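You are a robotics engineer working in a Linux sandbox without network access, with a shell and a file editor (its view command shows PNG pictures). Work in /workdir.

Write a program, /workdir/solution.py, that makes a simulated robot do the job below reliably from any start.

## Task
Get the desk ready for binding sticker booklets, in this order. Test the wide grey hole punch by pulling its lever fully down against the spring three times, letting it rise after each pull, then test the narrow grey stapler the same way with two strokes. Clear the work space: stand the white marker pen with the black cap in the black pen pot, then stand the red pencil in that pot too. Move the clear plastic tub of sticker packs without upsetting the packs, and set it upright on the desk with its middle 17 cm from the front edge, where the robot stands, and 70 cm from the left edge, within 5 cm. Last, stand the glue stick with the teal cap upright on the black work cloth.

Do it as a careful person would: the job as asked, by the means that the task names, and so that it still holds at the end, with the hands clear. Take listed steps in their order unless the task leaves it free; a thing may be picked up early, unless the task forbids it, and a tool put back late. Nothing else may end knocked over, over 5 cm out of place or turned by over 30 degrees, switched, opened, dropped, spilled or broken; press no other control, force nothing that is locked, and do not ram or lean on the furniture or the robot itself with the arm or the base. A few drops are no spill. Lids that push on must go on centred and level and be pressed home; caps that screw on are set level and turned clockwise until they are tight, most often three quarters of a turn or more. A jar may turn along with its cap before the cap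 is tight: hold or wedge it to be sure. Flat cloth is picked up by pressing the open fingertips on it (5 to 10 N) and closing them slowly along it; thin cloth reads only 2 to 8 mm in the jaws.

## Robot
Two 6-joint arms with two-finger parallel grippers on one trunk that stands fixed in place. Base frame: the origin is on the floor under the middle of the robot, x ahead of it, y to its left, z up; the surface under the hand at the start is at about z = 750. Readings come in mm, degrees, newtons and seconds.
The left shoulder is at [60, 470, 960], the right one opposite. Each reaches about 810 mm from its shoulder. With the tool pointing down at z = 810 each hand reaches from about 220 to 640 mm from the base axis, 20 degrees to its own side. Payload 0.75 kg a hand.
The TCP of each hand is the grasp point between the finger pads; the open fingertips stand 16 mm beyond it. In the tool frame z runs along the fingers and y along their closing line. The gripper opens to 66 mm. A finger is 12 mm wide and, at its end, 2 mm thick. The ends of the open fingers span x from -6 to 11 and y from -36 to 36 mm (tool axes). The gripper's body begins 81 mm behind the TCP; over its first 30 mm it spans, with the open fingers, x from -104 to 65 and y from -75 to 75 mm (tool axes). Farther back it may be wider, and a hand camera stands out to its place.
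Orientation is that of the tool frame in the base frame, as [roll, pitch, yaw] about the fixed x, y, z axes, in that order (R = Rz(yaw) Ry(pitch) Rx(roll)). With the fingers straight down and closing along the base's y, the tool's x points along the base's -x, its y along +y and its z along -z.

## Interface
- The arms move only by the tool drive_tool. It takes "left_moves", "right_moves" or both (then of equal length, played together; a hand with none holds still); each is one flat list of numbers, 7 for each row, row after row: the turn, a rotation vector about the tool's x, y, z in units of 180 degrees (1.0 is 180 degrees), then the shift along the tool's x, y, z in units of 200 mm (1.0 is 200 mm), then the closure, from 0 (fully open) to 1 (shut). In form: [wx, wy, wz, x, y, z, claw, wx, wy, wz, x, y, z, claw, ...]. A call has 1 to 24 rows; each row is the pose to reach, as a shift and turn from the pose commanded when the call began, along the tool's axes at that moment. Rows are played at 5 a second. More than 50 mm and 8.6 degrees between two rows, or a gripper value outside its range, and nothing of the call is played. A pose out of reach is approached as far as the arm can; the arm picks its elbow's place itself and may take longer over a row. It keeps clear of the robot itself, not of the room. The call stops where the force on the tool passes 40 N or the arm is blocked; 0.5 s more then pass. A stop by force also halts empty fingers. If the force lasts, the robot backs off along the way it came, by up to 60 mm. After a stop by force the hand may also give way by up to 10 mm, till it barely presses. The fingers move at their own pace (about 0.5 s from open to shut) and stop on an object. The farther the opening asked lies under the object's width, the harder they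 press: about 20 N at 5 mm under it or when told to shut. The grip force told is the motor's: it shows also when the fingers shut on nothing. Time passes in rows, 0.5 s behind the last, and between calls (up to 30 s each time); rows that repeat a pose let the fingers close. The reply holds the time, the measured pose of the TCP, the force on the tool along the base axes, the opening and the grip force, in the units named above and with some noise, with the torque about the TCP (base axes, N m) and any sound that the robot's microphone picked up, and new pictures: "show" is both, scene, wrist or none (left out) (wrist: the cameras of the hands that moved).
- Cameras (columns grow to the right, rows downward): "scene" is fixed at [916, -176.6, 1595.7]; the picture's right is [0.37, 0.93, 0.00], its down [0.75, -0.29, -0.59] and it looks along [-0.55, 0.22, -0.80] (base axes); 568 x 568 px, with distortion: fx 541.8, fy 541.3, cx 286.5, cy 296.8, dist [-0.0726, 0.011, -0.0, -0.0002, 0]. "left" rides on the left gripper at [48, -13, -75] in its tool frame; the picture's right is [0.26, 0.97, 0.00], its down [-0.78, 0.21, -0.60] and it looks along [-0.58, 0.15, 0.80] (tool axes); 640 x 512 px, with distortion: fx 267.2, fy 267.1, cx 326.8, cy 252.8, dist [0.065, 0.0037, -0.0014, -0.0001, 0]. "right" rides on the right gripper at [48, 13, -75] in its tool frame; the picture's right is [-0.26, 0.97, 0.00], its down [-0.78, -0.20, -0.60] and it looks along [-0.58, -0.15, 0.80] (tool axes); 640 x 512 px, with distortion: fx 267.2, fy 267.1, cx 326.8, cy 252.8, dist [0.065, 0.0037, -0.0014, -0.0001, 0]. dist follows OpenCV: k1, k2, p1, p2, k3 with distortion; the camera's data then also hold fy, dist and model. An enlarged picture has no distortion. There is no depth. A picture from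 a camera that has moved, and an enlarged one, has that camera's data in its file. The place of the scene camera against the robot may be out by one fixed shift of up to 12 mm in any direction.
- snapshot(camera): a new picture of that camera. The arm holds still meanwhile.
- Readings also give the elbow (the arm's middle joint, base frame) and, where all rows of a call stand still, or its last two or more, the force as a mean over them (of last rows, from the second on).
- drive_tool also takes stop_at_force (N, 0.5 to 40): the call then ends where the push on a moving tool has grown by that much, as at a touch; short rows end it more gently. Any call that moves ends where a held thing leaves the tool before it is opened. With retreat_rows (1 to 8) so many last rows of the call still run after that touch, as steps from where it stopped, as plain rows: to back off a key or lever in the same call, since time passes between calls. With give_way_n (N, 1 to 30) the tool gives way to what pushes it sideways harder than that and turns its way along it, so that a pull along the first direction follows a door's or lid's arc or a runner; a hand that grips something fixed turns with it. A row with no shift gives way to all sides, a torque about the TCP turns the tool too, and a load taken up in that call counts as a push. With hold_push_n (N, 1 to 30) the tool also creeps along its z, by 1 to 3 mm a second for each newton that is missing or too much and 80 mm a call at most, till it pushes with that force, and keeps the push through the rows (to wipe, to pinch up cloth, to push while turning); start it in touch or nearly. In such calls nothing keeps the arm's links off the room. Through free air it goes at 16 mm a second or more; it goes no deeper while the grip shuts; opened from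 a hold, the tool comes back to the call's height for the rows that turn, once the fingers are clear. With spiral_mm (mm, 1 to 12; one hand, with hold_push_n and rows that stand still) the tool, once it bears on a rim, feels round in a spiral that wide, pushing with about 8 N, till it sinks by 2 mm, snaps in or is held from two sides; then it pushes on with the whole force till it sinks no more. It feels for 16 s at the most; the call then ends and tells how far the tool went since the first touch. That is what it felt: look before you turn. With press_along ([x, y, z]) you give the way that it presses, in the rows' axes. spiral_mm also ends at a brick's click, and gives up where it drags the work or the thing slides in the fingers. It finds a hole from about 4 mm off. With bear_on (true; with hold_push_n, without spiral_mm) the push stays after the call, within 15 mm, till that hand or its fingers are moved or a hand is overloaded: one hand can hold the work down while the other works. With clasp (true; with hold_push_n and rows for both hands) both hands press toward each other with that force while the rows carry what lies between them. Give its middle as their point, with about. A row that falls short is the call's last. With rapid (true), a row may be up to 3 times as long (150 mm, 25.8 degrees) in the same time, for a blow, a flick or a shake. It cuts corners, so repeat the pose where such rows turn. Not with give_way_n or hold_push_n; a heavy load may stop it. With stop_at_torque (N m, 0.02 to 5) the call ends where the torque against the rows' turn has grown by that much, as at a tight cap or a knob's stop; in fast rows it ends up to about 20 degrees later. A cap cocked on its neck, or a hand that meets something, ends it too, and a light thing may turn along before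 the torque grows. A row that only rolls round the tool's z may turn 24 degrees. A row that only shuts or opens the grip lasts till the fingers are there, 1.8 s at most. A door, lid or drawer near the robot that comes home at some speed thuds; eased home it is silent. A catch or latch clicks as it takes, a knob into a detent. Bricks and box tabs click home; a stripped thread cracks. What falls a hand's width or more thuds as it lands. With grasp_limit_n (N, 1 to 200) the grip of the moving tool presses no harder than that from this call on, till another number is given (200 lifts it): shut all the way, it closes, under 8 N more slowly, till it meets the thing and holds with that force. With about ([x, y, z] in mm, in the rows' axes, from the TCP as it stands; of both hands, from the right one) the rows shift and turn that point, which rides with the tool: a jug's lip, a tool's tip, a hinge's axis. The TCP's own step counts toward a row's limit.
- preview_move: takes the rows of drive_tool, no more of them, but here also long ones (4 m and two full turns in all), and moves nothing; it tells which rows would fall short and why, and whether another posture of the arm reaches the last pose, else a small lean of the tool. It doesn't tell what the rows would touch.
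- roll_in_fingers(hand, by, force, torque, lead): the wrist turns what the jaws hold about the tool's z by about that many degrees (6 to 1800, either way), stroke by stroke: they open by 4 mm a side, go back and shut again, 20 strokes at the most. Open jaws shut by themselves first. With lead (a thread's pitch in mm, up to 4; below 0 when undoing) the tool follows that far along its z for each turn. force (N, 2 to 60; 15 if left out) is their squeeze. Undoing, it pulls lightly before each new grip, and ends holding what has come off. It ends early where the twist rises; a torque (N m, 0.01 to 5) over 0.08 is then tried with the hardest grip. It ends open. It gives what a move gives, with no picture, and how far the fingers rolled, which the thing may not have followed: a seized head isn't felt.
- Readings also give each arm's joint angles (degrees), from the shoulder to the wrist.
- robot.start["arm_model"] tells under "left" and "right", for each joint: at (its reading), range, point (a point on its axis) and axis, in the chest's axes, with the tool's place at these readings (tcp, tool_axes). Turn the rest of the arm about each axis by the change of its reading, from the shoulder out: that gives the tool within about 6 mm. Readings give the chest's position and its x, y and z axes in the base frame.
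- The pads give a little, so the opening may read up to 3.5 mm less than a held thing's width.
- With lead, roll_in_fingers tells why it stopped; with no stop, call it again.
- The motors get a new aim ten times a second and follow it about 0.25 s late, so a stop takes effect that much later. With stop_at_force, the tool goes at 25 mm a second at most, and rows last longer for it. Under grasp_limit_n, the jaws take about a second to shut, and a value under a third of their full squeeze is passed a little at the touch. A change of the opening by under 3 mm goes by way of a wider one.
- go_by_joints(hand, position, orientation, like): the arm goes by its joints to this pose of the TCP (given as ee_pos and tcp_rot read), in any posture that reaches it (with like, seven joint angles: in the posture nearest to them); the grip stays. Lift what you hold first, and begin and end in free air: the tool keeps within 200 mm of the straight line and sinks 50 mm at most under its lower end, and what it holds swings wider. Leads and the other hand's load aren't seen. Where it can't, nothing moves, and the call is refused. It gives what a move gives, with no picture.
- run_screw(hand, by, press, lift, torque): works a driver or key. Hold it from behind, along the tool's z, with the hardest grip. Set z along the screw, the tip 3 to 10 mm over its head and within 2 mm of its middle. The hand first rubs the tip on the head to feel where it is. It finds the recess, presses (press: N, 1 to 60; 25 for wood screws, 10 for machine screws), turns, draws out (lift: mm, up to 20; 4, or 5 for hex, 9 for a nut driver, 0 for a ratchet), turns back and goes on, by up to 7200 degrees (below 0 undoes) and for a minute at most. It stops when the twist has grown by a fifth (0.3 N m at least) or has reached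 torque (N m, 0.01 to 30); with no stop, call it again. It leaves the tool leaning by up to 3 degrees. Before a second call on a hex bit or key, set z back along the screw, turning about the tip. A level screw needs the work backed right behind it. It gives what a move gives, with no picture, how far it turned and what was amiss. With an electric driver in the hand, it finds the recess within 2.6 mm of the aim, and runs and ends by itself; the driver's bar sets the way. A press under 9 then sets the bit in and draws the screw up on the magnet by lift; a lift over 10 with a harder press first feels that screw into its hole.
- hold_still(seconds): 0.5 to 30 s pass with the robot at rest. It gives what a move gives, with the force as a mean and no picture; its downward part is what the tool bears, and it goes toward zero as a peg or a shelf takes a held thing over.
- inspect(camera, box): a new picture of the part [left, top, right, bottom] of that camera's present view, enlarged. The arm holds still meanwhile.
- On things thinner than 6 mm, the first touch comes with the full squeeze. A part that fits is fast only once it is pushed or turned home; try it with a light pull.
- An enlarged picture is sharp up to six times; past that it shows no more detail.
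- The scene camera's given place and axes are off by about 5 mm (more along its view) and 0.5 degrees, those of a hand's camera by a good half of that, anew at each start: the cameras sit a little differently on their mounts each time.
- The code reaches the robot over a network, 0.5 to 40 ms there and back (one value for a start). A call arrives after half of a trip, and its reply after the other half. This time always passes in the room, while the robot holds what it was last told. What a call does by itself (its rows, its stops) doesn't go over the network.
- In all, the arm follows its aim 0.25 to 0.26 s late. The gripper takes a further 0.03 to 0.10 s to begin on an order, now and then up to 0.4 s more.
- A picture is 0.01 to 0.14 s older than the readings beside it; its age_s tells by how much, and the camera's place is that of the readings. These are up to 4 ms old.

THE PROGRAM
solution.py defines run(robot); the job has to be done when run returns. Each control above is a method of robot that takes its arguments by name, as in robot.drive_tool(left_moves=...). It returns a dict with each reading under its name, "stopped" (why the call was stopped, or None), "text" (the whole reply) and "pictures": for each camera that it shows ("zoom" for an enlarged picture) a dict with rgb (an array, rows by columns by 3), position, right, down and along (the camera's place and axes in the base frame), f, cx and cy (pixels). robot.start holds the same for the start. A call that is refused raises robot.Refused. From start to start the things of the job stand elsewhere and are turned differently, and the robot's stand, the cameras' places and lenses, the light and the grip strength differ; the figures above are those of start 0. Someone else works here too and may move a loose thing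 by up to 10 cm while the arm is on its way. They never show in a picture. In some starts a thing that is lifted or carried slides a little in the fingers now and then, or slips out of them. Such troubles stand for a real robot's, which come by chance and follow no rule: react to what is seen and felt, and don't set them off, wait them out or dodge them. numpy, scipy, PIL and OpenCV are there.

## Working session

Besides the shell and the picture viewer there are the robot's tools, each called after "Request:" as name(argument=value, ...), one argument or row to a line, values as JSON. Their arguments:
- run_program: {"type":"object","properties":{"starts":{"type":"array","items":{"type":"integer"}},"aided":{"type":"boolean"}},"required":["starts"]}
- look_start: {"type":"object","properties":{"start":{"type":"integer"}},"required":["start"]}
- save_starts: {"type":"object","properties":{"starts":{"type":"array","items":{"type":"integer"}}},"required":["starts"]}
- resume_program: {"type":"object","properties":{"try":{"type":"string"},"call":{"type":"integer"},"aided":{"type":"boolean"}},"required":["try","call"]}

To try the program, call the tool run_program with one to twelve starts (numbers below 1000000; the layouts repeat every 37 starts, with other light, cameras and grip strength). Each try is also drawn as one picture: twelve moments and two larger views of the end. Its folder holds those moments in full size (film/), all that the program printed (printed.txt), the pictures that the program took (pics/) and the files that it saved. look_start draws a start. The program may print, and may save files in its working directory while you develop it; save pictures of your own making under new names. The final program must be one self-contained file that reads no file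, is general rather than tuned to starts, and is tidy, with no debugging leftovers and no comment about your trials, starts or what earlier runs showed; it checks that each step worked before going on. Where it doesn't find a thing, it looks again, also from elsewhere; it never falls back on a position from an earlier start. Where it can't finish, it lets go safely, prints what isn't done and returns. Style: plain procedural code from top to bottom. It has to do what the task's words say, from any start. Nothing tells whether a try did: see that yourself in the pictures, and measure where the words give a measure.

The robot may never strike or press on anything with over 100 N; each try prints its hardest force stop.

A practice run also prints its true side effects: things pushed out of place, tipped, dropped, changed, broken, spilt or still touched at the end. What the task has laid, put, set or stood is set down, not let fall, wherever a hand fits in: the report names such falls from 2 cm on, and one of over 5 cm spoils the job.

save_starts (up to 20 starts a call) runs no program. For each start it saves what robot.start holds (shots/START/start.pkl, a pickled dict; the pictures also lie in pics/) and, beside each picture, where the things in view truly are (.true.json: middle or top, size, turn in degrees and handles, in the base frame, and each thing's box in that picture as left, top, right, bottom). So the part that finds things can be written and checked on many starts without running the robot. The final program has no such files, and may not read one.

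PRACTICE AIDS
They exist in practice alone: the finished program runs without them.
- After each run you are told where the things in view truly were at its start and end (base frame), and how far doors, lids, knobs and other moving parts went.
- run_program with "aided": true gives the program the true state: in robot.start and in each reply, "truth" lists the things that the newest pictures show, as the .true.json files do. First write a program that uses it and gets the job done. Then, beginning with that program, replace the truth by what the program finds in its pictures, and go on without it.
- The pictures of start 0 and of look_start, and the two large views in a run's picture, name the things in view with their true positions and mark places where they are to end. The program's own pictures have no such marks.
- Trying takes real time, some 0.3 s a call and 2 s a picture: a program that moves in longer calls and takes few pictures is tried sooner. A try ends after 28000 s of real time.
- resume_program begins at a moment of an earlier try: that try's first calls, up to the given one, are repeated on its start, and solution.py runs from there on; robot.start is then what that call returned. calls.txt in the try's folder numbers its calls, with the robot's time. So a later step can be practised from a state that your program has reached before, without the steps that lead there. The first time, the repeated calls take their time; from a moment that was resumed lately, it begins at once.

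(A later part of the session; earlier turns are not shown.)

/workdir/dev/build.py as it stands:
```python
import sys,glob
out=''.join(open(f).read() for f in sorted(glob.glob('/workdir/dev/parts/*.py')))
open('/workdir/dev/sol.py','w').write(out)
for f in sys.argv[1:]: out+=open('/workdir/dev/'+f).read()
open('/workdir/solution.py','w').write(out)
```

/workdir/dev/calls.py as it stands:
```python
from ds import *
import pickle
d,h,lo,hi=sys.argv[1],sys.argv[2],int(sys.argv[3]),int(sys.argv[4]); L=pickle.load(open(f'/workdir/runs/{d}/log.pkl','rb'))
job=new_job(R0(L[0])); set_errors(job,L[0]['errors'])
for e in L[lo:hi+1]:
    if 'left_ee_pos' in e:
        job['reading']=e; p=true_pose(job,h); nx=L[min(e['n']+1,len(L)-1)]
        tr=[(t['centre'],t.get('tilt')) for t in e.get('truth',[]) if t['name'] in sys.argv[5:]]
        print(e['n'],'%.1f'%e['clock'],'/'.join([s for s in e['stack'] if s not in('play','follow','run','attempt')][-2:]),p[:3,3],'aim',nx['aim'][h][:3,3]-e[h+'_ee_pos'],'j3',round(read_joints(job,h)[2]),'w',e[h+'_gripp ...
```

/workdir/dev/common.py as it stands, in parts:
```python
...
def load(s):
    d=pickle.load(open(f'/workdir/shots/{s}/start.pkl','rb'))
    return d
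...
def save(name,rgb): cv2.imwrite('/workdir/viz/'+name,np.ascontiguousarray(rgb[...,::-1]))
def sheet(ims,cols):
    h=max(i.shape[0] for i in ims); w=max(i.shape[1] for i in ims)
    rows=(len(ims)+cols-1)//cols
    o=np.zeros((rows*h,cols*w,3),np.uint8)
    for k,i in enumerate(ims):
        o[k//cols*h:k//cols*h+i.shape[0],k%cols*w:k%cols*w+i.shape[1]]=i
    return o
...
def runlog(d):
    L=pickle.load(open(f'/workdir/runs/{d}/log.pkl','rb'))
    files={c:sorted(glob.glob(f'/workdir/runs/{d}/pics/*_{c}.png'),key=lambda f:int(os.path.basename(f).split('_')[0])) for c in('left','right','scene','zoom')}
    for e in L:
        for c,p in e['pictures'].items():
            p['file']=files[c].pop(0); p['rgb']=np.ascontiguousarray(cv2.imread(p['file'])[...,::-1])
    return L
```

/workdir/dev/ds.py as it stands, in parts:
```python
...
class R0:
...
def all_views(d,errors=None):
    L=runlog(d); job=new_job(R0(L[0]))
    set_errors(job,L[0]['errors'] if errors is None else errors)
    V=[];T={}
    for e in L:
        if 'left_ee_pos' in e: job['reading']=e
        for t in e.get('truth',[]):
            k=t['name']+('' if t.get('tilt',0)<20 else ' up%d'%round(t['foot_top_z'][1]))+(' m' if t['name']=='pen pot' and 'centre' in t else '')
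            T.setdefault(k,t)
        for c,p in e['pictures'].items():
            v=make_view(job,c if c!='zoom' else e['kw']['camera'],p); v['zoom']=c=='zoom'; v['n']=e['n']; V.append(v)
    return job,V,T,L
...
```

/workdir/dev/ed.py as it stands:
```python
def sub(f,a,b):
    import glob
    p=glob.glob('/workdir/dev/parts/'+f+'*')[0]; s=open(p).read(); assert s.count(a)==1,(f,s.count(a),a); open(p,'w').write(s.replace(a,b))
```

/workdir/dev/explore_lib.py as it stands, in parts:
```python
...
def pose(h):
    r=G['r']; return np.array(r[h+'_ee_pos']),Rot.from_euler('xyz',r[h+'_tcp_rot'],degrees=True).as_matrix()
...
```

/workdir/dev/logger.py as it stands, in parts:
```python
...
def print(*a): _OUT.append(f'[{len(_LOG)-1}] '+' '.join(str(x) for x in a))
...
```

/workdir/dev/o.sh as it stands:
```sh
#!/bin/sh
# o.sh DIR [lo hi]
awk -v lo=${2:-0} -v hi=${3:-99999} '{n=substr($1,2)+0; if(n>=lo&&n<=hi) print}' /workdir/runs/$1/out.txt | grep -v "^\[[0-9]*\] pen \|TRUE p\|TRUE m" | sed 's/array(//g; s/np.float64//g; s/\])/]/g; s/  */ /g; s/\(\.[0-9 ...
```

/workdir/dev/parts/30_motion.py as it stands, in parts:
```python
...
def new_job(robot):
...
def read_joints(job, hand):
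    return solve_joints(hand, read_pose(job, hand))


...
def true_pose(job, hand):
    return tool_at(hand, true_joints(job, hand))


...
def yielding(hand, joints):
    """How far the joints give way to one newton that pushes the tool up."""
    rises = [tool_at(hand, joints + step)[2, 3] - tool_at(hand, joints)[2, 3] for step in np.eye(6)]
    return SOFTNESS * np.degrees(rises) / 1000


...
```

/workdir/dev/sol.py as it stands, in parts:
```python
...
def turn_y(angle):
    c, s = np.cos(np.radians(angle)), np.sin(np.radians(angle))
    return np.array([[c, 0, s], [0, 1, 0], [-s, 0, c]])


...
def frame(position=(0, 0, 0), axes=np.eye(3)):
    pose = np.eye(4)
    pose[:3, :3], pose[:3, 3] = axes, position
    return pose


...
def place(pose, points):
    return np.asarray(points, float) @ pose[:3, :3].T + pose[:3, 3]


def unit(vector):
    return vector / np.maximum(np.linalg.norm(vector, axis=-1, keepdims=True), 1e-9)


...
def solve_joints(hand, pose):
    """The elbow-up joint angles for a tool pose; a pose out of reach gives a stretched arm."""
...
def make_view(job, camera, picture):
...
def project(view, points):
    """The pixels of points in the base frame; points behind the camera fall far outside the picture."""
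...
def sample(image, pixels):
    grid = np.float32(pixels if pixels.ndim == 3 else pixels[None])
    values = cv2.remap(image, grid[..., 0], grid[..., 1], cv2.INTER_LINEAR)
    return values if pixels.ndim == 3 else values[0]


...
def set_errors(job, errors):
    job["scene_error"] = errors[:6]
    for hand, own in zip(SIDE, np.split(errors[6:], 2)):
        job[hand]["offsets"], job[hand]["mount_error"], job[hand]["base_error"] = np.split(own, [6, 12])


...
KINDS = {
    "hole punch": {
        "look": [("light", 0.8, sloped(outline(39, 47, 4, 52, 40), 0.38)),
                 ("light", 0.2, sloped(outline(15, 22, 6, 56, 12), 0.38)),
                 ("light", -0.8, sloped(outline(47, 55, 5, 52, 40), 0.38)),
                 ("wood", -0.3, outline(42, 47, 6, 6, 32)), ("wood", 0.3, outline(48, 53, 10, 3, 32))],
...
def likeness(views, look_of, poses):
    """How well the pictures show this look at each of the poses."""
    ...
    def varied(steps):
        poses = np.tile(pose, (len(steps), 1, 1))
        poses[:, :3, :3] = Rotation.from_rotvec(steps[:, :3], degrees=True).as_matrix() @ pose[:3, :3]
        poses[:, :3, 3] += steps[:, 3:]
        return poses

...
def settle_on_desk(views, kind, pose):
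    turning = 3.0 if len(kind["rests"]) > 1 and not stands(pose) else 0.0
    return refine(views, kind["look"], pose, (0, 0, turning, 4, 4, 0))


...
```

```bash
cd /workdir; dev/o.sh 010_start6 190 270 | cut -c1-190; echo; dev/o.sh 010_start1 108 146 | cut -c1-190;  cd dev; python3 calls.py 010_start6 right 208 266 "sticker tub" | cut -c1-200
```

```text
[190] fit ['tub'] [ 646. -123. 750.] 45 [0.82, 0.49, 0.42, 0.82]
[190] off [ 313.3 -171.6 0. ]
[190] TRUE sticker tub [639.0, -123.0, 783.0] yaw -135.0 tilt 0 [750.0, 816.0]
[195] fit ['tub'] [ 646. -123.1 750. ] 45 [0.75, 0.43, 0.29, 0.75]
[201] pulled [-80.8 15.6 0. ] 4.42 None [16.0, 13.5, -6.9]
[207] fit ['tub'] [ 585.2 -111.8 750. ] 38 [0.77, 0.37, 0.39, 0.15]
[210] fit ['tub'] [ 585.2 -111.9 750. ] 38 [0.75, 0.38, 0.4, 0.75]
[210] way right 20 35 653 gap 18 end 7.47 0 reach 546
[215] take tub ([ 0.2, 0.1, -0.2], [ 2.5, -3. , 1.7]) 2.1 [-11.0, -11.5, 3.8]
[223] TRUE sticker tub [575.0, -111.0, 792.0] yaw -143.0 tilt 5 [752.0, 832.0]
[224] Trouble: the hand was stopped with the tub.
[229] down ([-0.1, -1.1, 0.2], [-3.7, 0.1, -5.6]) [4.8, 5.2, 1.0]
[229] TRUE sticker tub [566.0, -111.0, 788.0] yaw -142.0 tilt 2 [749.0, 826.0]
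[229] TRUE glue stick [355.0, -410.0, 798.0] yaw 153.0 tilt 0 [750.0, 847.0]
[237] fit ['tub'] [ 573.8 -110.5 750. ] 38 [0.85, 0.49, 0.41, 0.85]
[237] off [ 241.1 -159.1 0. ]
[237] TRUE sticker tub [567.0, -111.0, 783.0] yaw -142.0 tilt 0 [750.0, 816.0]
[242] fit ['tub'] [ 573.9 -110.4 750. ] 38 [0.76, 0.42, 0.37, 0.76]
[242] way right 20 35 644 gap 15 end 1.57 -6 reach 562
[247] take tub ([ 0.2, -0. , -0.2], [-1.1, -1.4, 1.6]) 2.1 [-5.0, -4.7, 5.0]
[251] TRUE sticker tub [561.0, -111.0, 798.0] yaw -143.0 tilt 5 [757.0, 840.0]
[253] carry ([ 1.7, -0.8, -0.8], [ -6.1, -6.7, -12.6]) [497.4 -12.7 787.2] 93.08 2.1
[253] TRUE sticker tub [492.0, -22.0, 783.0] yaw -92.0 tilt 0 [750.0, 816.0]
[255] carry ([ 1.9, -0.8, -1.1], [ -6.9, -13.8, -11.6]) [386.7 99.9 787.7] 98.08 2.1
[255] TRUE sticker tub [381.0, 97.0, 783.0] yaw -82.0 tilt 0 [750.0, 816.0]
[258] carry ([-1.3, -0.6, -1.9], [ -1. , 14.9, -19.1]) [318.6 61.8 786. ] 34.28 4.1
[258] TRUE sticker tub [334.0, 80.0, 783.0] yaw -119.0 tilt 0 [750.0, 816.0]
[265] Trouble: the tub is not in the fingers.

[110] fit ['tub'] [571.8 106.3 750. ] 42 [1.0, 0.43, 0.38, 1.0]
[113] fit ['tub'] [571.7 106.3 750. ] 42 [0.97, 0.46, 0.43, 0.97]
[113] way left 20 34 529 gap 21 end 3.77 -12 reach 538
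[124] take tub ([0.1, 0.2, 0.3], [ 1.1, -0.4, -1.1]) 2.2 [-3.2, 2.4, 6.1]
[127] TRUE sticker tub [572.0, 111.0, 802.0] yaw -138.0 tilt 2 [767.0, 838.0]
[129] carry ([-0.1, 0.3, -0.5], [-0.6, -0.7, -2.3]) [481.1 178.8 771. ] 101.36 2.4
[129] TRUE sticker tub [479.0, 181.0, 802.0] yaw -79.0 tilt 3 [765.0, 838.0]
[131] carry ([0.5, 0.2, 0.2], [ 1.9, -1. , -5.6]) [421.9 285.6 775. ] 77.93 2.2
[131] TRUE sticker tub [419.0, 288.0, 805.0] yaw -102.0 tilt 2 [769.0, 841.0]
[133] carry ([ 0.4, -0.3, -0.1], [-0.9, -0.8, 0.3]) [324.7 247.1 769.1] 30.26 2.2
[133] TRUE sticker tub [322.0, 250.0, 799.0] yaw -150.0 tilt 2 [762.0, 836.0]
[136] down ([0.1, 0.1, 0.1], [ 0.1, 0.2, -0.8]) [-4.3, 0.9, 6.8]
[136] TRUE sticker tub [320.0, 250.0, 783.0] yaw -150.0 tilt 0 [750.0, 816.0]
[136] TRUE glue stick [363.0, -256.0, 798.0] yaw -128.0 tilt 0 [750.0, 847.0]
[143] fit ['tub'] [322.8 246.8 750. ] 29 [0.84, 0.41, 0.39, 0.84]
[143] off [-2.3 -1.1 0. ]
[143] TRUE sticker tub [320.0, 250.0, 783.0] yaw -150.0 tilt 0 [750.0, 816.0]
208 398.9 approach/travel [541.8 -53.  867.9] aim [ 0.2 -1.7 -0.7] j3 62 w 65.9 F [-18.9, -18.0, -0.5]  ([578.0, -112.0, 783.0], 0)
211 405.6 carry_tub/travel [541.6 -51.2 868.7] aim [-2.   1.  18.2] j3 62 w 65.9 F [16.5, 15.5, -2.7]  ([578.0, -112.0, 783.0], 0)
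212 406.9 take/set_fingers [541.7 -51.  869. ] aim [-2.1  0.8 17.9] j3 62 w 26.1 F [18.1, 16.7, -1.6]  ([578.0, -112.0, 783.0], 0)
213 408.4 take/move [540.8 -54.  842.9] aim [-2.7 -4.5 -7.9] j3 64 w 26.1 F [4.4, 5.5, 4.7]  ([578.0, -112.0, 783.0], 0)
214 412.0 take/move [540.5 -56.8 795.9] aim [-3.1 -2.2 -5.4] j3 66 w 26.1 F [-4.0, -3.6, 5.8]  ([578.0, -112.0, 783.0], 0)
215 413.3 take/set_fingers [541.4 -57.4 795.5] aim [-4.  -1.6 -5.1] j3 66 w 2.1 F [-11.0, -11.5, 3.8]  ([578.0, -113.0, 783.0], 0)
216 415.4 carry_tub/move [537.8 -57.1 801.6] aim [ 3.3  7.4 39. ] j3 65 w 2.2 F [9.4, 8.4, -14.1]  ([573.0, -114.0, 787.0], 2)
217 416.8 move/settle [535.2 -55.7 805.6] aim [ 5.9  6.6 46.2] j3 66 w 2.5 F [17.3, 16.2, -18.2]  ([570.0, -112.0, 788.0], 4)
218 418.1 move/settle [537.4 -56.7 807.5] aim [10.6  6.2 57.7] j3 65 w 2.5 F [13.2, 14.3, -20.5]  ([573.0, -113.0, 791.0], 4)
219 419.4 move/settle [540.1 -55.1 811.4] aim [10.   6.6 60.5] j3 64 w 2.8 F [11.8, 12.5, -21.0]  ([576.0, -111.0, 794.0], 4)
220 420.8 move/settle [540.4 -52.8 813.2] aim [0. 0. 0.] j3 65 w 2.8 F [0.4, -0.1, -3.1] stopped in row 4 (right hand): the force on the tool passed its limit at 40 ([577.0, -109.0, 794.0], 5)
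221 422.1 move/settle [539.8 -57.4 809.9] aim [ 0.2  3.8 14.1] j3 65 w 2.9 F [11.7, 10.8, -7.3]  ([576.0, -113.0, 792.0], 5)
222 423.4 move/settle [538.8 -55.5 810.3] aim [ 3.9  7.6 26. ] j3 65 w 2.9 F [4.0, 3.6, -9.7]  ([575.0, -111.0, 792.0], 5)
224 425.1 move_tub/carry_tub [528.9 -56.6 799.2] aim [0. 0. 0.] j3 68 w 2.2 F [-13.8, -13.3, -2.7] stopped in row 6 (right hand): the force on the tool passed its limit at 40 ([567.0, -111.0, 785.0], 
225 426.4 set_down/move [528.5 -58.3 795.6] aim [-0.9  2.7 16.3] j3 69 w 2.2 F [20.5, 20.0, -8.8]  ([567.0, -113.0, 783.0], 0)
226 427.7 move/settle [525.3 -60.1 798.9] aim [ 1.   5.4 22.8] j3 71 w 2.2 F [20.7, 20.0, -12.4]  ([563.0, -115.0, 785.0], 1)
227 429.1 move/settle [525.  -59.5 800.3] aim [ 4.2  7.6 30.2] j3 70 w 2.3 F [-2.1, -1.1, -14.0]  ([563.0, -115.0, 785.0], 2)
228 430.4 move/settle [527.2 -56.7 804.4] aim [ 5.1  7.6 32.1] j3 70 w 2.2 F [2.8, 3.9, -14.2]  ([566.0, -111.0, 788.0], 3)
229 432.1 set_down/move [527.5 -56.5 802.2] aim [-3.1 -1.4 -8. ] j3 71 w 2.1 F [4.8, 5.2, 1.0]  ([566.0, -111.0, 788.0], 2)
230 433.4 set_down/set_fingers [527.3 -56.4 801.8] aim [-2.8 -1.5 -7.5] j3 71 w 8.2 F [-10.1, -8.4, 1.8]  ([567.0, -111.0, 783.0], 0)
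231 434.8 release/set_fingers [528.3 -57.4 802.2] aim [-4.  -0.5 -8. ] j3 71 w 26.5 F [-3.8, -5.2, 1.2]  ([567.0, -111.0, 783.0], 0)
232 437.1 release/move [519.5 -61.8 874.7] aim [-4.8 -0.3  9.2] j3 75 w 26.5 F [15.7, 16.4, -5.0]  ([567.0, -111.0, 783.0], 0)
233 440.7 park/travel [ 513.9 -461.9 1002.7] aim [-3.3 -3.8  4.2] j3 93 w 26.5 F [16.6, 0.6, 1.4]  ([567.0, -111.0, 783.0], 0)
234 444.2 park/travel [ 275.9 -622.2 1053.2] aim [-0.1  1.2  5.5] j3 111 w 26.5 F [10.8, -7.0, 4.5]  ([567.0, -111.0, 783.0], 0)
238 448.0 approach/set_fingers [ 275.  -621.8 1052.9] aim [0.8 0.8 5.8] j3 111 w 66.0 F [9.5, -6.4, 3.1]  ([567.0, -111.0, 783.0], 0)
239 451.8 approach/travel [ 536.3 -424.4  997. ] aim [ 5.5  0.8 -3.4] j3 88 w 66.0 F [-15.7, -2.3, -3.8]  ([567.0, -111.0, 783.0], 0)
240 455.3 approach/travel [524.1 -42.4 883. ] aim [-2.   3.2 -8.6] j3 65 w 66.0 F [-14.9, -17.7, 1.3]  ([567.0, -111.0, 783.0], 0)
243 461.6 carry_tub/travel [530.2 -48.1 874.8] aim [ -3.4  -2.7 -16.2] j3 65 w 66.0 F [3.5, 4.5, 6.3]  ([567.0, -111.0, 783.0], 0)
244 462.9 take/set_fingers [529.3 -48.2 873.2] aim [ -2.5  -2.6 -14.5] j3 65 w 25.9 F [4.4, 5.3, 4.7]  ([567.0, -111.0, 783.0], 0)
245 464.5 take/move [529.5 -53.9 842.7] aim [ -4.5  -2.6 -16.7] j3 67 w 25.9 F [4.1, 4.2, 5.5]  ([567.0, -111.0, 783.0], 0)
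246 468.0 take/move [530.6 -53.7 796.8] aim [ -6.9  -2.7 -15.4] j3 68 w 25.9 F [1.4, 1.0, 6.1]  ([567.0, -111.0, 783.0], 0)
247 469.3 take/set_fingers [531.2 -53.1 797.3] aim [ -7.5  -3.3 -15.8] j3 68 w 2.1 F [-5.0, -4.7, 5.0]  ([566.0, -111.0, 783.0], 0)
248 471.5 carry_tub/move [526.5 -57.  797.9] aim [-1.5  3.9 19.3] j3 68 w 2.1 F [13.1, 12.7, -12.6]  ([561.0, -115.0, 784.0], 0)
249 472.8 move/settle [527.  -53.3 812.2] aim [ 0.2  4.2 25.3] j3 68 w 2.7 F [21.3, 21.4, -11.9]  ([560.0, -112.0, 793.0], 4)
250 474.1 move/settle [526.7 -53.5 817.3] aim [ 3.5  3.2 26. ] j3 69 w 2.7 F [20.8, 21.0, -13.2]  ([561.0, -111.0, 798.0], 5)
252 479.0 move_tub/carry_tub [424.7 -15.5 832.4] aim [-6.5  2.8 -8.3] j3 81 w 2.1 F [-10.7, -13.8, 2.7]  ([492.0, -22.0, 783.0], 0)
254 483.3 move_tub/carry_tub [314.3  90.7 832.5] aim [-17.2   0.5  -4.6] j3 72 w 2.1 F [11.5, 9.9, 3.7]  ([381.0, 97.0, 783.0], 0)
256 486.6 move_tub/carry_tub [259.2 118.7 832. ] aim [-20.3  -8.4 -30.1] j3 71 w 3.1 F [1.8, -12.2, 11.6]  ([323.0, 91.0, 787.0], 4)
257 489.5 move_tub/carry_tub [279.6 121.2 833.8] aim [  2.7 -13.7 -32.9] j3 53 w 4.1 F [-10.3, -25.1, 16.4]  ([334.0, 80.0, 783.0], 0)
259 491.5 set_down/move [287.3 123.3 833.7] aim [  9.8 -27.5 -58.7] j3 54 w 4.1 F [-11.5, -2.9, 29.8]  ([341.0, 80.0, 783.0], 0)
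260 492.9 move/settle [287.9 123.8 833.5] aim [0. 0. 0.] j3 54 w 4.1 F [-1.6, -6.0, -1.1] stopped in row 4 (right hand): the force on the tool passed its limit at 43 ([341.0, 81.0, 783.0], 0)
261 494.2 move/settle [288.1 123.8 833.5] aim [  7.  -16.9 -35.3] j3 54 w 4.1 F [-1.3, 14.9, 18.1]  ([341.0, 81.0, 783.0], 0)
262 495.5 move/settle [288.7 123.6 833.8] aim [ 12.5 -30.8 -61.4] j3 54 w 4.2 F [-8.6, -3.9, 27.3]  ([342.0, 80.0, 783.0], 0)
263 497.0 move/settle [290.4 122.  833.6] aim [0. 0. 0.] j3 53 w 4.1 F [-0.3, -3.9, 2.3] stopped in row 4 (right hand): the force on the tool passed its limit at 40 ([343.0, 78.0, 783.0], 0)
264 497.9 move/settle [289.5 122.8 835.9] aim [0. 0. 0.] j3 54 w 0.3 F [0.5, -2.4, 0.4] stopped in row 2 (right hand): the held thing left the tool; the commanded  ([344.0, 78.0, 783.0], 0)
265 499.2 move/settle [289.8 122.7 835.7] aim [  5.3 -15.8 -37.5] j3 54 w 0.3 F [-3.1, 9.9, 19.5]  ([344.0, 78.0, 783.0], 0)
266 500.5 release/set_fingers [290.3 122.9 834.8] aim [  4.8 -16.  -36.6] j3 53 w 25.5 F [-8.5, -13.4, 14.8]  ([351.0, 68.0, 783.0], 0)
```

```bash
cd /workdir/dev; python3 - <<'E'
from ds import *
import pickle,glob
np.set_printoptions(precision=2,suppress=True,linewidth=200)
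for d,h,lo,hi in(('010_start6','right',208,256),('010_start1','left',120,137),('010_start2','left',98,112)):
    L=pickle.load(open('/workdir/runs/'+d+'/log.pkl','rb')); job=new_job(R0(L[0])); set_errors(job,L[0]['errors'])
    for e in L[lo:hi]:
        if 'left_ee_pos' in e and not(d=='010_start6' and 225<e['n']<246):
            job['reading']=e; q=read_joints(job,h); a=solve_joints(h,L[e['n']+1]['aim'][h])
            print(d[-2:],e['n'],e['stack'][-3][:8],'z %.0f'%true_pose(job,h)[2,3],'q',np.round(q,1),'lead',a-q,'Fz',e[h+'_ft_force'][2],'g',e[h+'_grasp_force'])
    print('yield',yielding(h,q)*6.5)
E
```

```text
t6 208 travel z 868 q [ 44.2  45.4  61.8 -13.9  46.4  12.7] lead [-0.19 -0.16  0.42  0.27 -0.26 -0.01] Fz -0.5 g 0.1
t6 211 travel z 869 q [ 44.4  45.5  61.6 -14.1  46.3  12.7] lead [ 0.13 -2.51  1.66  0.05 -0.96  0.32] Fz -2.7 g 0.1
t6 212 take z 869 q [ 44.4  45.4  61.8 -14.3  46.1  13.1] lead [ 0.08 -2.45  1.54  0.27 -0.77 -0.09] Fz -1.6 g 0.1
t6 213 move z 843 q [ 44.3  46.9  64.2 -15.5  42.4  14.3] lead [-0.26 -0.11  1.58  0.42 -0.91  0.13] Fz 4.7 g 0.1
t6 214 move z 796 q [ 44.1  51.1  65.8 -16.6  37.1  16.1] lead [-0.06 -0.02  1.01  0.37 -0.6   0.14] Fz 5.8 g 0.0
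t6 215 take z 796 q [ 44.   51.1  65.8 -17.   36.9  16.1] lead [-0.03 -0.05  0.95  0.8  -0.41  0.14] Fz 3.8 g 26.0
t6 216 move z 802 q [ 44.2  50.7  64.8 -15.6  39.8  15.2] lead [ 0.2  -3.89  0.67  0.26 -0.41 -0.47] Fz -14.1 g 26.2
t6 217 settle z 806 q [ 44.4  49.9  65.6 -15.7  39.5  16.1] lead [ 0.01 -4.61  0.87 -0.03 -0.78 -0.74] Fz -18.2 g 26.4
t6 218 settle z 807 q [ 44.3  50.   65.1 -16.   40.   15.5] lead [-0.34 -5.38  0.44  0.11 -0.76 -1.19] Fz -20.5 g 25.8
t6 219 settle z 811 q [ 44.2  49.9  64.5 -15.7  40.   15. ] lead [-0.29 -5.76  0.82  0.05 -1.24 -0.94] Fz -21.0 g 26.5
t6 220 settle z 813 q [ 44.2  49.8  64.6 -15.2  39.3  15.1] lead [0. 0. 0. 0. 0. 0.] Fz -3.1 g 25.7
t6 221 settle z 810 q [ 44.2  49.8  65.1 -16.3  39.7  15.9] lead [ 0.19 -1.35  0.07  0.26  0.12 -0.47] Fz -7.3 g 25.8
t6 222 settle z 810 q [ 44.3  49.8  65.  -15.9  39.7  15.2] lead [ 0.16 -2.09 -0.42  0.36 -0.24 -0.57] Fz -9.7 g 26.0
t6 224 carry_tu z 799 q [ 44.3  49.5  67.5 -13.8  38.   11.6] lead [0. 0. 0. 0. 0. 0.] Fz -2.7 g 26.1
t6 225 move z 796 q [ 44.6  49.4  68.9 -16.2  36.3  13.8] lead [ 0.1  -2.26  1.55  0.31 -1.12 -0.08] Fz -8.8 g 25.7
t6 246 move z 797 q [ 45.   49.9  67.8 -17.7  36.4  17.6] lead [ 0.07  0.81  1.2   0.78 -0.81 -0.36] Fz 6.1 g 0.1
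t6 247 take z 797 q [ 45.   49.9  67.8 -17.7  36.2  17.3] lead [ 0.08  0.81  1.21  0.85 -0.55 -0.01] Fz 5.0 g 26.0
t6 248 move z 798 q [ 45.   49.6  67.7 -16.3  38.6  15.9] lead [ 0.24 -2.37  1.04  0.5  -0.28  0.01] Fz -12.6 g 26.2
t6 249 settle z 812 q [ 45.2  48.2  67.8 -16.6  38.7  17.5] lead [ 0.13 -3.    1.34  0.29 -0.93 -0.87] Fz -11.9 g 26.2
t6 250 settle z 817 q [ 45.2  47.3  68.7 -16.8  38.   16.9] lead [-0.13 -2.72  0.72  0.3  -0.75 -1.38] Fz -13.2 g 25.7
t6 252 carry_tu z 832 q [ 46.3  39.6  80.8  27.3  38.9 -67.9] lead [ 0.41  1.02 -0.24  0.99  0.47 -1.11] Fz 2.7 g 25.5
t6 254 carry_tu z 833 q [ 62.7  44.   72.4  17.7  38.1 -49.6] lead [ 1.14 -0.37  1.61  1.86 -0.26 -0.65] Fz 3.7 g 26.4
yield [ 0.   -0.79 -0.46  0.15 -0.33  0.  ]
t1 120 settle z 841 q [33.8 45.2 62.6 -1.7 68.2 73. ] lead [-0.09 -2.31  1.02 -0.04 -0.4  -0.17] Fz -4.5 g 0.1
t1 121 settle z 841 q [33.8 44.9 63.2 -1.4 68.1 73. ] lead [ 0.14 -2.16  0.53  0.09 -0.3   0.04] Fz -3.4 g 0.1
t1 122 settle z 841 q [33.9 44.9 63.2 -1.4 68.1 73.1] lead [ 0.11  0.17 -0.18  0.16 -0.01  0.08] Fz -0.3 g 0.0
t1 123 move z 800 q [33.9 48.4 65.  -1.1 62.4 72.6] lead [ 0.05  0.5   0.23 -0.03 -0.15  0.18] Fz 5.0 g 0.0
t1 124 take z 799 q [33.9 48.5 64.8 -1.  62.6 72.5] lead [ 0.07  0.32  0.46 -0.11 -0.32  0.23] Fz 6.1 g 33.0
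t1 125 move z 806 q [33.9 48.1 64.3 -1.4 65.1 72.9] lead [ 0.   -3.23 -0.57  0.04 -0.04  0.16] Fz -14.2 g 33.2
t1 126 settle z 820 q [33.8 46.8 63.8 -1.3 65.1 72.9] lead [-0.05 -3.13 -0.3   0.1  -0.34  0.29] Fz -11.5 g 33.0
t1 128 carry_tu z 820 q [ 43.7  31.4  92.7  -8.8  54.1 146.2] lead [ 0.2  -2.75  0.33 -0.31 -0.37  0.24] Fz -11.8 g 33.1
t1 130 carry_tu z 824 q [ 32.2  11.2 126.5  -6.3  37.9 110.4] lead [-0.3  -1.78  0.37 -0.   -0.86 -0.14] Fz -11.3 g 33.5
t1 132 carry_tu z 818 q [ 34.1   4.1 139.1   2.   32.9  57.9] lead [ 0.21 -1.76  0.23 -0.25 -0.23  0.13] Fz -12.4 g 32.9
t1 134 move z 814 q [ 34.5   4.8 139.2   1.8  31.2  58. ] lead [-0.16  0.3   0.31  0.56 -0.25 -0.76] Fz 3.8 g 32.8
t1 135 settle z 809 q [ 34.1   5.8 139.5   2.7  31.   57. ] lead [-0.29  0.52  0.15  0.28 -0.09 -0.45] Fz 2.3 g 33.3
t1 136 move z 799 q [ 34.    7.8 139.7   3.1  29.   56.4] lead [-0.17  0.84  0.15 -0.04 -0.19  0.07] Fz 6.8 g 33.1
yield [ 0.   -0.35 -0.22  0.01 -0.04  0.  ]
t2 98 move z 842 q [32.6 43.4 65.5 -5.2 64.3 83.5] lead [-0.04 -0.07  1.33 -0.37 -1.08  0.39] Fz 4.1 g 0.0
t2 99 move z 798 q [32.4 46.6 68.6 -5.6 57.7 84.7] lead [ 0.16  0.31  0.58 -0.58 -0.5   0.48] Fz 5.5 g 0.1
t2 100 take z 797 q [32.5 46.6 68.9 -5.9 57.3 85.2] lead [ 0.12  0.31  0.34 -0.3  -0.07 -0.01] Fz 7.3 g 32.7
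t2 101 move z 801 q [32.6 46.4 68.2 -5.6 60.2 84.2] lead [ 0.19 -2.86 -0.62 -0.14  0.19  0.2 ] Fz -13.8 g 32.6
t2 102 settle z 814 q [32.7 45.8 66.8 -5.5 61.4 84.3] lead [ 0.11 -3.52 -0.13 -0.25 -0.54  0.38] Fz -14.5 g 32.7
t2 103 settle z 818 q [32.7 45.2 67.  -5.5 61.  84.4] lead [-0.15 -3.62  0.67 -0.44 -0.99  0.27] Fz -10.6 g 33.3
t2 105 carry_tu z 824 q [ 20.8  26.2 101.5   4.2  40.1  32.2] lead [-0.04 -2.77  0.44 -0.26 -0.49  0.39] Fz -12.3 g 33.0
t2 107 carry_tu z 822 q [ 12.6   9.2 130.7  12.9  29.1   4.2] lead [ 0.21 -2.01  0.35 -0.58 -0.48  1.44] Fz -11.7 g 32.7
t2 109 carry_tu z 821 q [ 18.7  -2.9 148.6  11.4  22.8  12.1] lead [-0.06 -1.29  0.2  -0.37 -0.11  0.55] Fz -13.9 g 32.7
t2 111 move z 813 q [ 18.4  -1.1 148.8  13.2  20.7   9.4] lead [-0.11  0.3   0.26 -0.84 -0.45  1.19] Fz 4.2 g 32.9
yield [ 0.   -0.33 -0.26  0.04 -0.15  0.  ]
```

```bash
cd /workdir/dev; cat ds.py | head -30 | cut -c1-200
cat > rp.py <<'E'
from ds import *
def replay(d):
    L=runlog(d); job=new_job(R0(L[0])); set_errors(job,L[0]['errors']); V={}
    for e in L:
        if 'left_ee_pos' in e: job['reading']=e; last=e
        e['reading']=last
    return L,job
def view_at(L,job,n):
    e=L[n]; job['reading']=e['reading']; (c,p),=e['pictures'].items()
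    return make_view(job,e['kw']['camera'],p)
def true_of(L,n,name): return [t for t in L[n].get('truth',[]) if t['name']==name]
E
python3 - <<'E'
from rp import *
for d in('010_start1','010_start2','010_start6','010_start31'):
    L=pickle.load(open(f'/workdir/runs/{d}/log.pkl','rb'))
    print(d,[(e['n'],[s for s in e['stack'] if s in('line_up','lower_into_pot','study_pot')][-1][:5]) for e in L if 'pot_views' in e['stack'] and e['kw']['camera']=='scene'])
print([t for t in L[32]['truth'] if 'mark' in t['name'] or 'pot' in t['name']])
E
```

```text
from common import *
import time,sys,os
exec(open('/workdir/dev/sol.py').read())
np.set_printoptions(precision=1,suppress=True,linewidth=200)
TRUE=TRACE=lambda *a:None
STARTS=[1,2,5,6,11,18,28,31,32,33]
class R0:
    def __init__(s,e): s.start=e
def all_views(d,errors=None):
    L=runlog(d); job=new_job(R0(L[0]))
    set_errors(job,L[0]['errors'] if errors is None else errors)
    V=[];T={}
    for e in L:
        if 'left_ee_pos' in e: job['reading']=e
        for t in e.get('truth',[]):
            k=t['name']+('' if t.get('tilt',0)<20 else ' up%d'%round(t['foot_top_z'][1]))+(' m' if t['name']=='pen pot' and 'centre' in t else '')
            T.setdefault(k,t)
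        for c,p in e['pictures'].items():
            v=make_view(job,c if c!='zoom' else e['kw']['camera'],p); v['zoom']=c=='zoom'; v['n']=e['n']; V.append(v)
    return job,V,T,L
def errs(job): return np.concatenate([job['scene_error']]+[job[h][k] for h in SIDE for k in('offsets','mount_error','base_error')])
def dataset(s,fresh=False):
    f=f'/workdir/dev/cal_{s}.npy'; d=f'006_start{s}'
    have=os.path.exists(f) and not fresh
    job,V,T,L=all_views(d,np.load(f) if have else np.zeros(36))
    V=[v for v in V if v['n']>0]
    scene=V[0]; views=[v for v in V if v['camera']!='scene']; zooms=[v for v in V if v['zoom']]
    if not have:
        t=time.time(); ok=calibrate(job,scene,views); np.save(f,errs(job)); print(s,ok,'%.0fs'%(time.time()-t),errs(job)[:6],errs(job)[6:21],errs(job)[21:])
        return dataset(s)
010_start1 [(10, 'study'), (30, 'line_'), (36, 'lower'), (39, 'lower'), (42, 'lower'), (49, 'study'), (71, 'line_'), (74, 'lower'), (77, 'lower'), (80, 'lower'), (88, 'study')]
010_start2 [(10, 'study'), (30, 'line_'), (33, 'lower'), (36, 'lower'), (39, 'lower'), (46, 'study'), (67, 'line_'), (71, 'lower'), (74, 'lower'), (77, 'lower'), (84, 'study')]
010_start6 [(9, 'study'), (53, 'line_'), (61, 'lower'), (64, 'lower'), (67, 'lower'), (75, 'study'), (168, 'line_'), (171, 'lower'), (174, 'lower'), (177, 'lower'), (184, 'study')]
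010_start31 [(10, 'study'), (29, 'line_'), (32, 'lower'), (35, 'lower'), (38, 'lower'), (46, 'study')]
[{'name': 'marker pen', 'centre': [612.0, 373.0, 972.0], 'size': [135.0, 20.0, 18.0], 'yaw': -88.0, 'tilt': 87, 'foot_top_z': [903.0, 1040.0]}, {'name': 'pen pot', 'top': [614.0, 359.0, 754.0], 'size': [55.0, 55.0], 'yaw': 38.0}, {'name': 'marker pen', 'centre': [600.0, 351.0, 821.0], 'size': [135.0, 20.0, 18.0], 'yaw': 144.0, 'tilt': 90, 'foot_top_z': [754.0, 889.0]}, {'name': 'pen pot', 'centre': [614.0, 359.0, 799.0], 'size': [80.0, 80.0, 98.0], 'yaw': 38.0, 'tilt': 0, 'foot_top_z': [750.0, 848.0]}]
```

```bash
cd /workdir/dev; python3 - <<'E'
from ed import sub
sub('40','''    return {name: np.float32(image) for name, image in maps.items()}''','''    return {name: np.float32(image) for name, image in {**maps, "logs": logs}.items()}''')
sub('50','''def refine(views, look_of, pose, spread, rounds=7):
    """Move a pose to where the look fits best. The spread is a turn and a shift along the base's axes."""''','''def sharpness(views, flanks, poses):
    """How clearly the colour changes across the outline of a rod, given as rows of x and radius, at each pose."""
    axis, total, count = poses[:, None, :3, 0], 0, 0
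    middles = poses[:, None, :3, 3] + flanks[:, :1] * axis
    for view in views:
        across = unit(np.cross(axis, middles - view["eye"][:3, 3]))
        for side in (across, -across):
            inner, outer = (project(view, middles + (flanks[:, 1:] + step) * side) for step in (-0.9, 0.9))
            change = np.linalg.norm(sample(view["colours"]["logs"], inner) - sample(view["colours"]["logs"], outer), axis=-1)
            shown = sample(view["open"], outer)
            total, count = total + (shown * np.tanh(change / 0.6)).mean(1), count + 1
    return total / count


def refine(views, look_of, pose, spread, rounds=7, flanks=None):
    """Move a pose to where the look, and a rod's flanks, fit best. The spread is a turn and a shift in the base frame."""''')
sub('50','''        best = steps[np.argsort(-likeness(views, look_of, varied(steps)))[:len(steps) // 9]]
''','''        fits = likeness(views, look_of, varied(steps))
        if flanks is not None:
            fits += 3 * sharpness(views, flanks, varied(steps))
        best = steps[np.argsort(-fits)[:len(steps) // 9]]
''')
E
python3 build.py; cat > t13.py <<'E'
from rp import *
from t2 import tpose
ims=[]
for d,ns in(('010_start1',(30,36,39)),('010_start2',(30,33,36)),('010_start6',(53,61,64)),('010_start31',(29,32,35))):
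    L,job=replay(d)
    tp=[t for e in L[:ns[0]] for t in e.get('truth',[]) if t['name']=='pen pot' and 'top' in t][-1]['top']
    V=[view_at(L,job,n) for n in ((10,11) if d!='010_start6' else (9,10))]
    pot=settle_on_desk(V,KINDS['pen pot'],frame((tp[0]+2,tp[1]+2,750)))[0]; off=(pot[:3,3]-tp)*[1,1,0]; print(d,'off',off)
    for n in ns:
        V=[view_at(L,job,n),view_at(L,job,n+1)]
        t=max(true_of(L,n,'marker pen')+true_of(L,n+1,'marker pen'),key=lambda t:t['centre'][2]); c=np.array(t['centre'])+off
        res=[]
        for r in(None,8.2,8.6,9.0):
          best=None
          for sg in(1,-1):
            g=frame(c+[3,-3,0],turn_y(90*sg+2))
            fl=None if r is None else np.c_[np.linspace(-62,50,30),np.full(30,r)]
            p,f=refine(V,KINDS['marker']['look'],g,(1.5,1.5,0,3,3,2.5),10,fl)
            if best is None or f>best[1]: best=p,f,(0 if r is None else sharpness(V,fl,p[None])[0])
          p=best[0]; res.append('%s ax%s f%.2f s%.2f'%(p[:3,3]-c,p[:2,0]*57.3*np.sign(p[2,0]),best[1],best[2]))
        print(n,'tilt',t['tilt'],' | '.join(res))
        if n==ns[1]:
          for v in V:
            im=v['rgb'].copy(); m=place(p,np.c_[np.linspace(-67,67,28),np.zeros((28,2))]); a=unit(np.cross(p[:3,0],m-v['eye'][:3,3]))
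            q=np.r_[project(v,m+9*a),project(v,m-9*a)]; u,w=q.mean(0).astype(int); im=cv2.resize(im,None,fx=2,fy=2,interpolation=cv2.INTER_CUBIC)
            for x in q: cv2.circle(im,np.int32(2*x+.5),1,(0,255,0),-1)
            im=np.pad(im,((300,300),(300,300),(0,0))); ims.append(im[2*w+300-200:2*w+300+200,2*u+300-90:2*u+300+90])
save('a.png',sheet(ims,8))
E
python3 t13.py
```

```text
010_start1 off [ 3.2 -3.5 -0. ]
30 tilt 90 [ 1.8  3.2 -2.1] ax[-0.9 -1.9] f0.55 s0.00 | [ 0.4  0.1 -1.5] ax[-0.6 -0.5] f0.48 s0.67 | [ 0.4  0.4 -1.9] ax[-0.2 -0.7] f0.48 s0.66 | [ 1.  -0.4 -2. ] ax[-0.8 -0.2] f0.48 s0.64
36 tilt 91 [ 1.5  3.5 -2.3] ax[0.3 0. ] f0.54 s0.00 | [ 0.4  0.5 -1.7] ax[0.5 2.6] f0.47 s0.73 | [ 0.4  0.3 -5.7] ax[0.5 2.3] f0.42 s0.75 | [ 0.7  0.  -3.3] ax[0.5 2.2] f0.45 s0.71
39 tilt 91 [ 1.3  4.2 -3.8] ax[-0.6  3. ] f0.51 s0.00 | [ 0.7  0.2 -6.5] ax[1.1 3.7] f0.39 s0.82 | [ 0.6  0.5 -6.1] ax[1.2 3.3] f0.42 s0.82 | [ 0.5  0.6 -5.6] ax[1.1 3.1] f0.42 s0.79
010_start2 off [ 4.5  4.5 -0. ]
30 tilt 90 [ 6.3 -4.6 -1.7] ax[ 6.3 -2.2] f0.55 s0.00 | [ 0.7 -1.1 -5.9] ax[0.7 0.2] f0.31 s0.74 | [ 0.7 -1.1 -6.2] ax[0.9 0.6] f0.32 s0.74 | [ 0.7 -1.1 -2.2] ax[0.9 0.7] f0.33 s0.69
33 tilt 90 [ 7.6 -4.2 -4.7] ax[ 1.6 -3.9] f0.64 s0.00 | [ 3.9 -2.7 -6.8] ax[-1.8 -1.4] f0.55 s0.62 | [ 3.9 -3.4 -6.9] ax[-1.8 -2. ] f0.53 s0.62 | [ 4.3 -3.7 -7.7] ax[-1.3 -2. ] f0.54 s0.60
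36 tilt 89 [ 6.7 -5.  -4.6] ax[ 1.4 -1.2] f0.58 s0.00 | [ 4.9 -3.7 -5.5] ax[ 1.8 -4.1] f0.49 s0.59 | [ 5.5 -5.  -5.9] ax[ 2.5 -4.5] f0.49 s0.57 | [ 5.5 -5.6 -5.5] ax[ 0.9 -2.6] f0.51 s0.55
010_start6 off [ 7.3 -0.8 -0. ]
53 tilt 87 [ 4.1  1.6 -1.5] ax[ 1.3 -2.1] f0.57 s0.00 | [ 2.9  2.2 -1.4] ax[ 3.2 -1. ] f0.53 s0.64 | [ 2.5  2.1 -1.2] ax[ 3.2 -1. ] f0.52 s0.62 | [ 3.4  2.3 -0.7] ax[ 2.5 -1.1] f0.54 s0.58
61 tilt 89 [ 5.4  0.3 -1.6] ax[0.9 2.5] f0.48 s0.00 | [ 2.2  0.8 -5. ] ax[1.6 1.8] f0.45 s0.72 | [ 3.1  1.3 -4.3] ax[2. 2.] f0.45 s0.73 | [ 3.   1.2 -4.2] ax[1.8 2. ] f0.45 s0.70
64 tilt 90 [ 4.2  1.  -3.8] ax[1.  1.9] f0.49 s0.00 | [ 3.4  2.2 -4.5] ax[1.4 1.5] f0.46 s0.83 | [ 3.4  2.3 -4.5] ax[1.  1.4] f0.45 s0.85 | [ 3.1  2.5 -4.9] ax[0.9 1.3] f0.44 s0.84
010_start31 off [ 3.6  0.8 -0. ]
29 tilt 94 [ 5.6  1.1 -1.6] ax[-0.7  0.9] f0.40 s0.00 | [ 1.9  0.3 -3.6] ax[-0.5  1.3] f0.31 s0.78 | [ 1.8  0.1 -4.4] ax[-0.9  1.1] f0.31 s0.76 | [ 1.9  0.5 -3.7] ax[0.2 0.8] f0.30 s0.70
32 tilt 87 [ 6.   1.4 -4. ] ax[ 1.1 -0.8] f0.42 s0.00 | [ 1.7 -1.  -6.9] ax[0.  5.1] f0.25 s0.74 | [ 1.8 -0.8 -6.8] ax[-0.2  5.1] f0.25 s0.74 | [ 1.8 -0.7 -6. ] ax[-0.6  4.6] f0.25 s0.65
35 tilt 87 [6.9 2.5 0.7] ax[ 1.4 -0.2] f0.36 s0.00 | [ 3.2  0.3 -6.1] ax[2.  5.6] f0.18 s0.64 | [ 2.7  0.8 -8.5] ax[-1.8  4.1] f0.14 s0.66 | [ 2.9  0.8 -8.7] ax[-0.3  4.5] f0.17 s0.68
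```

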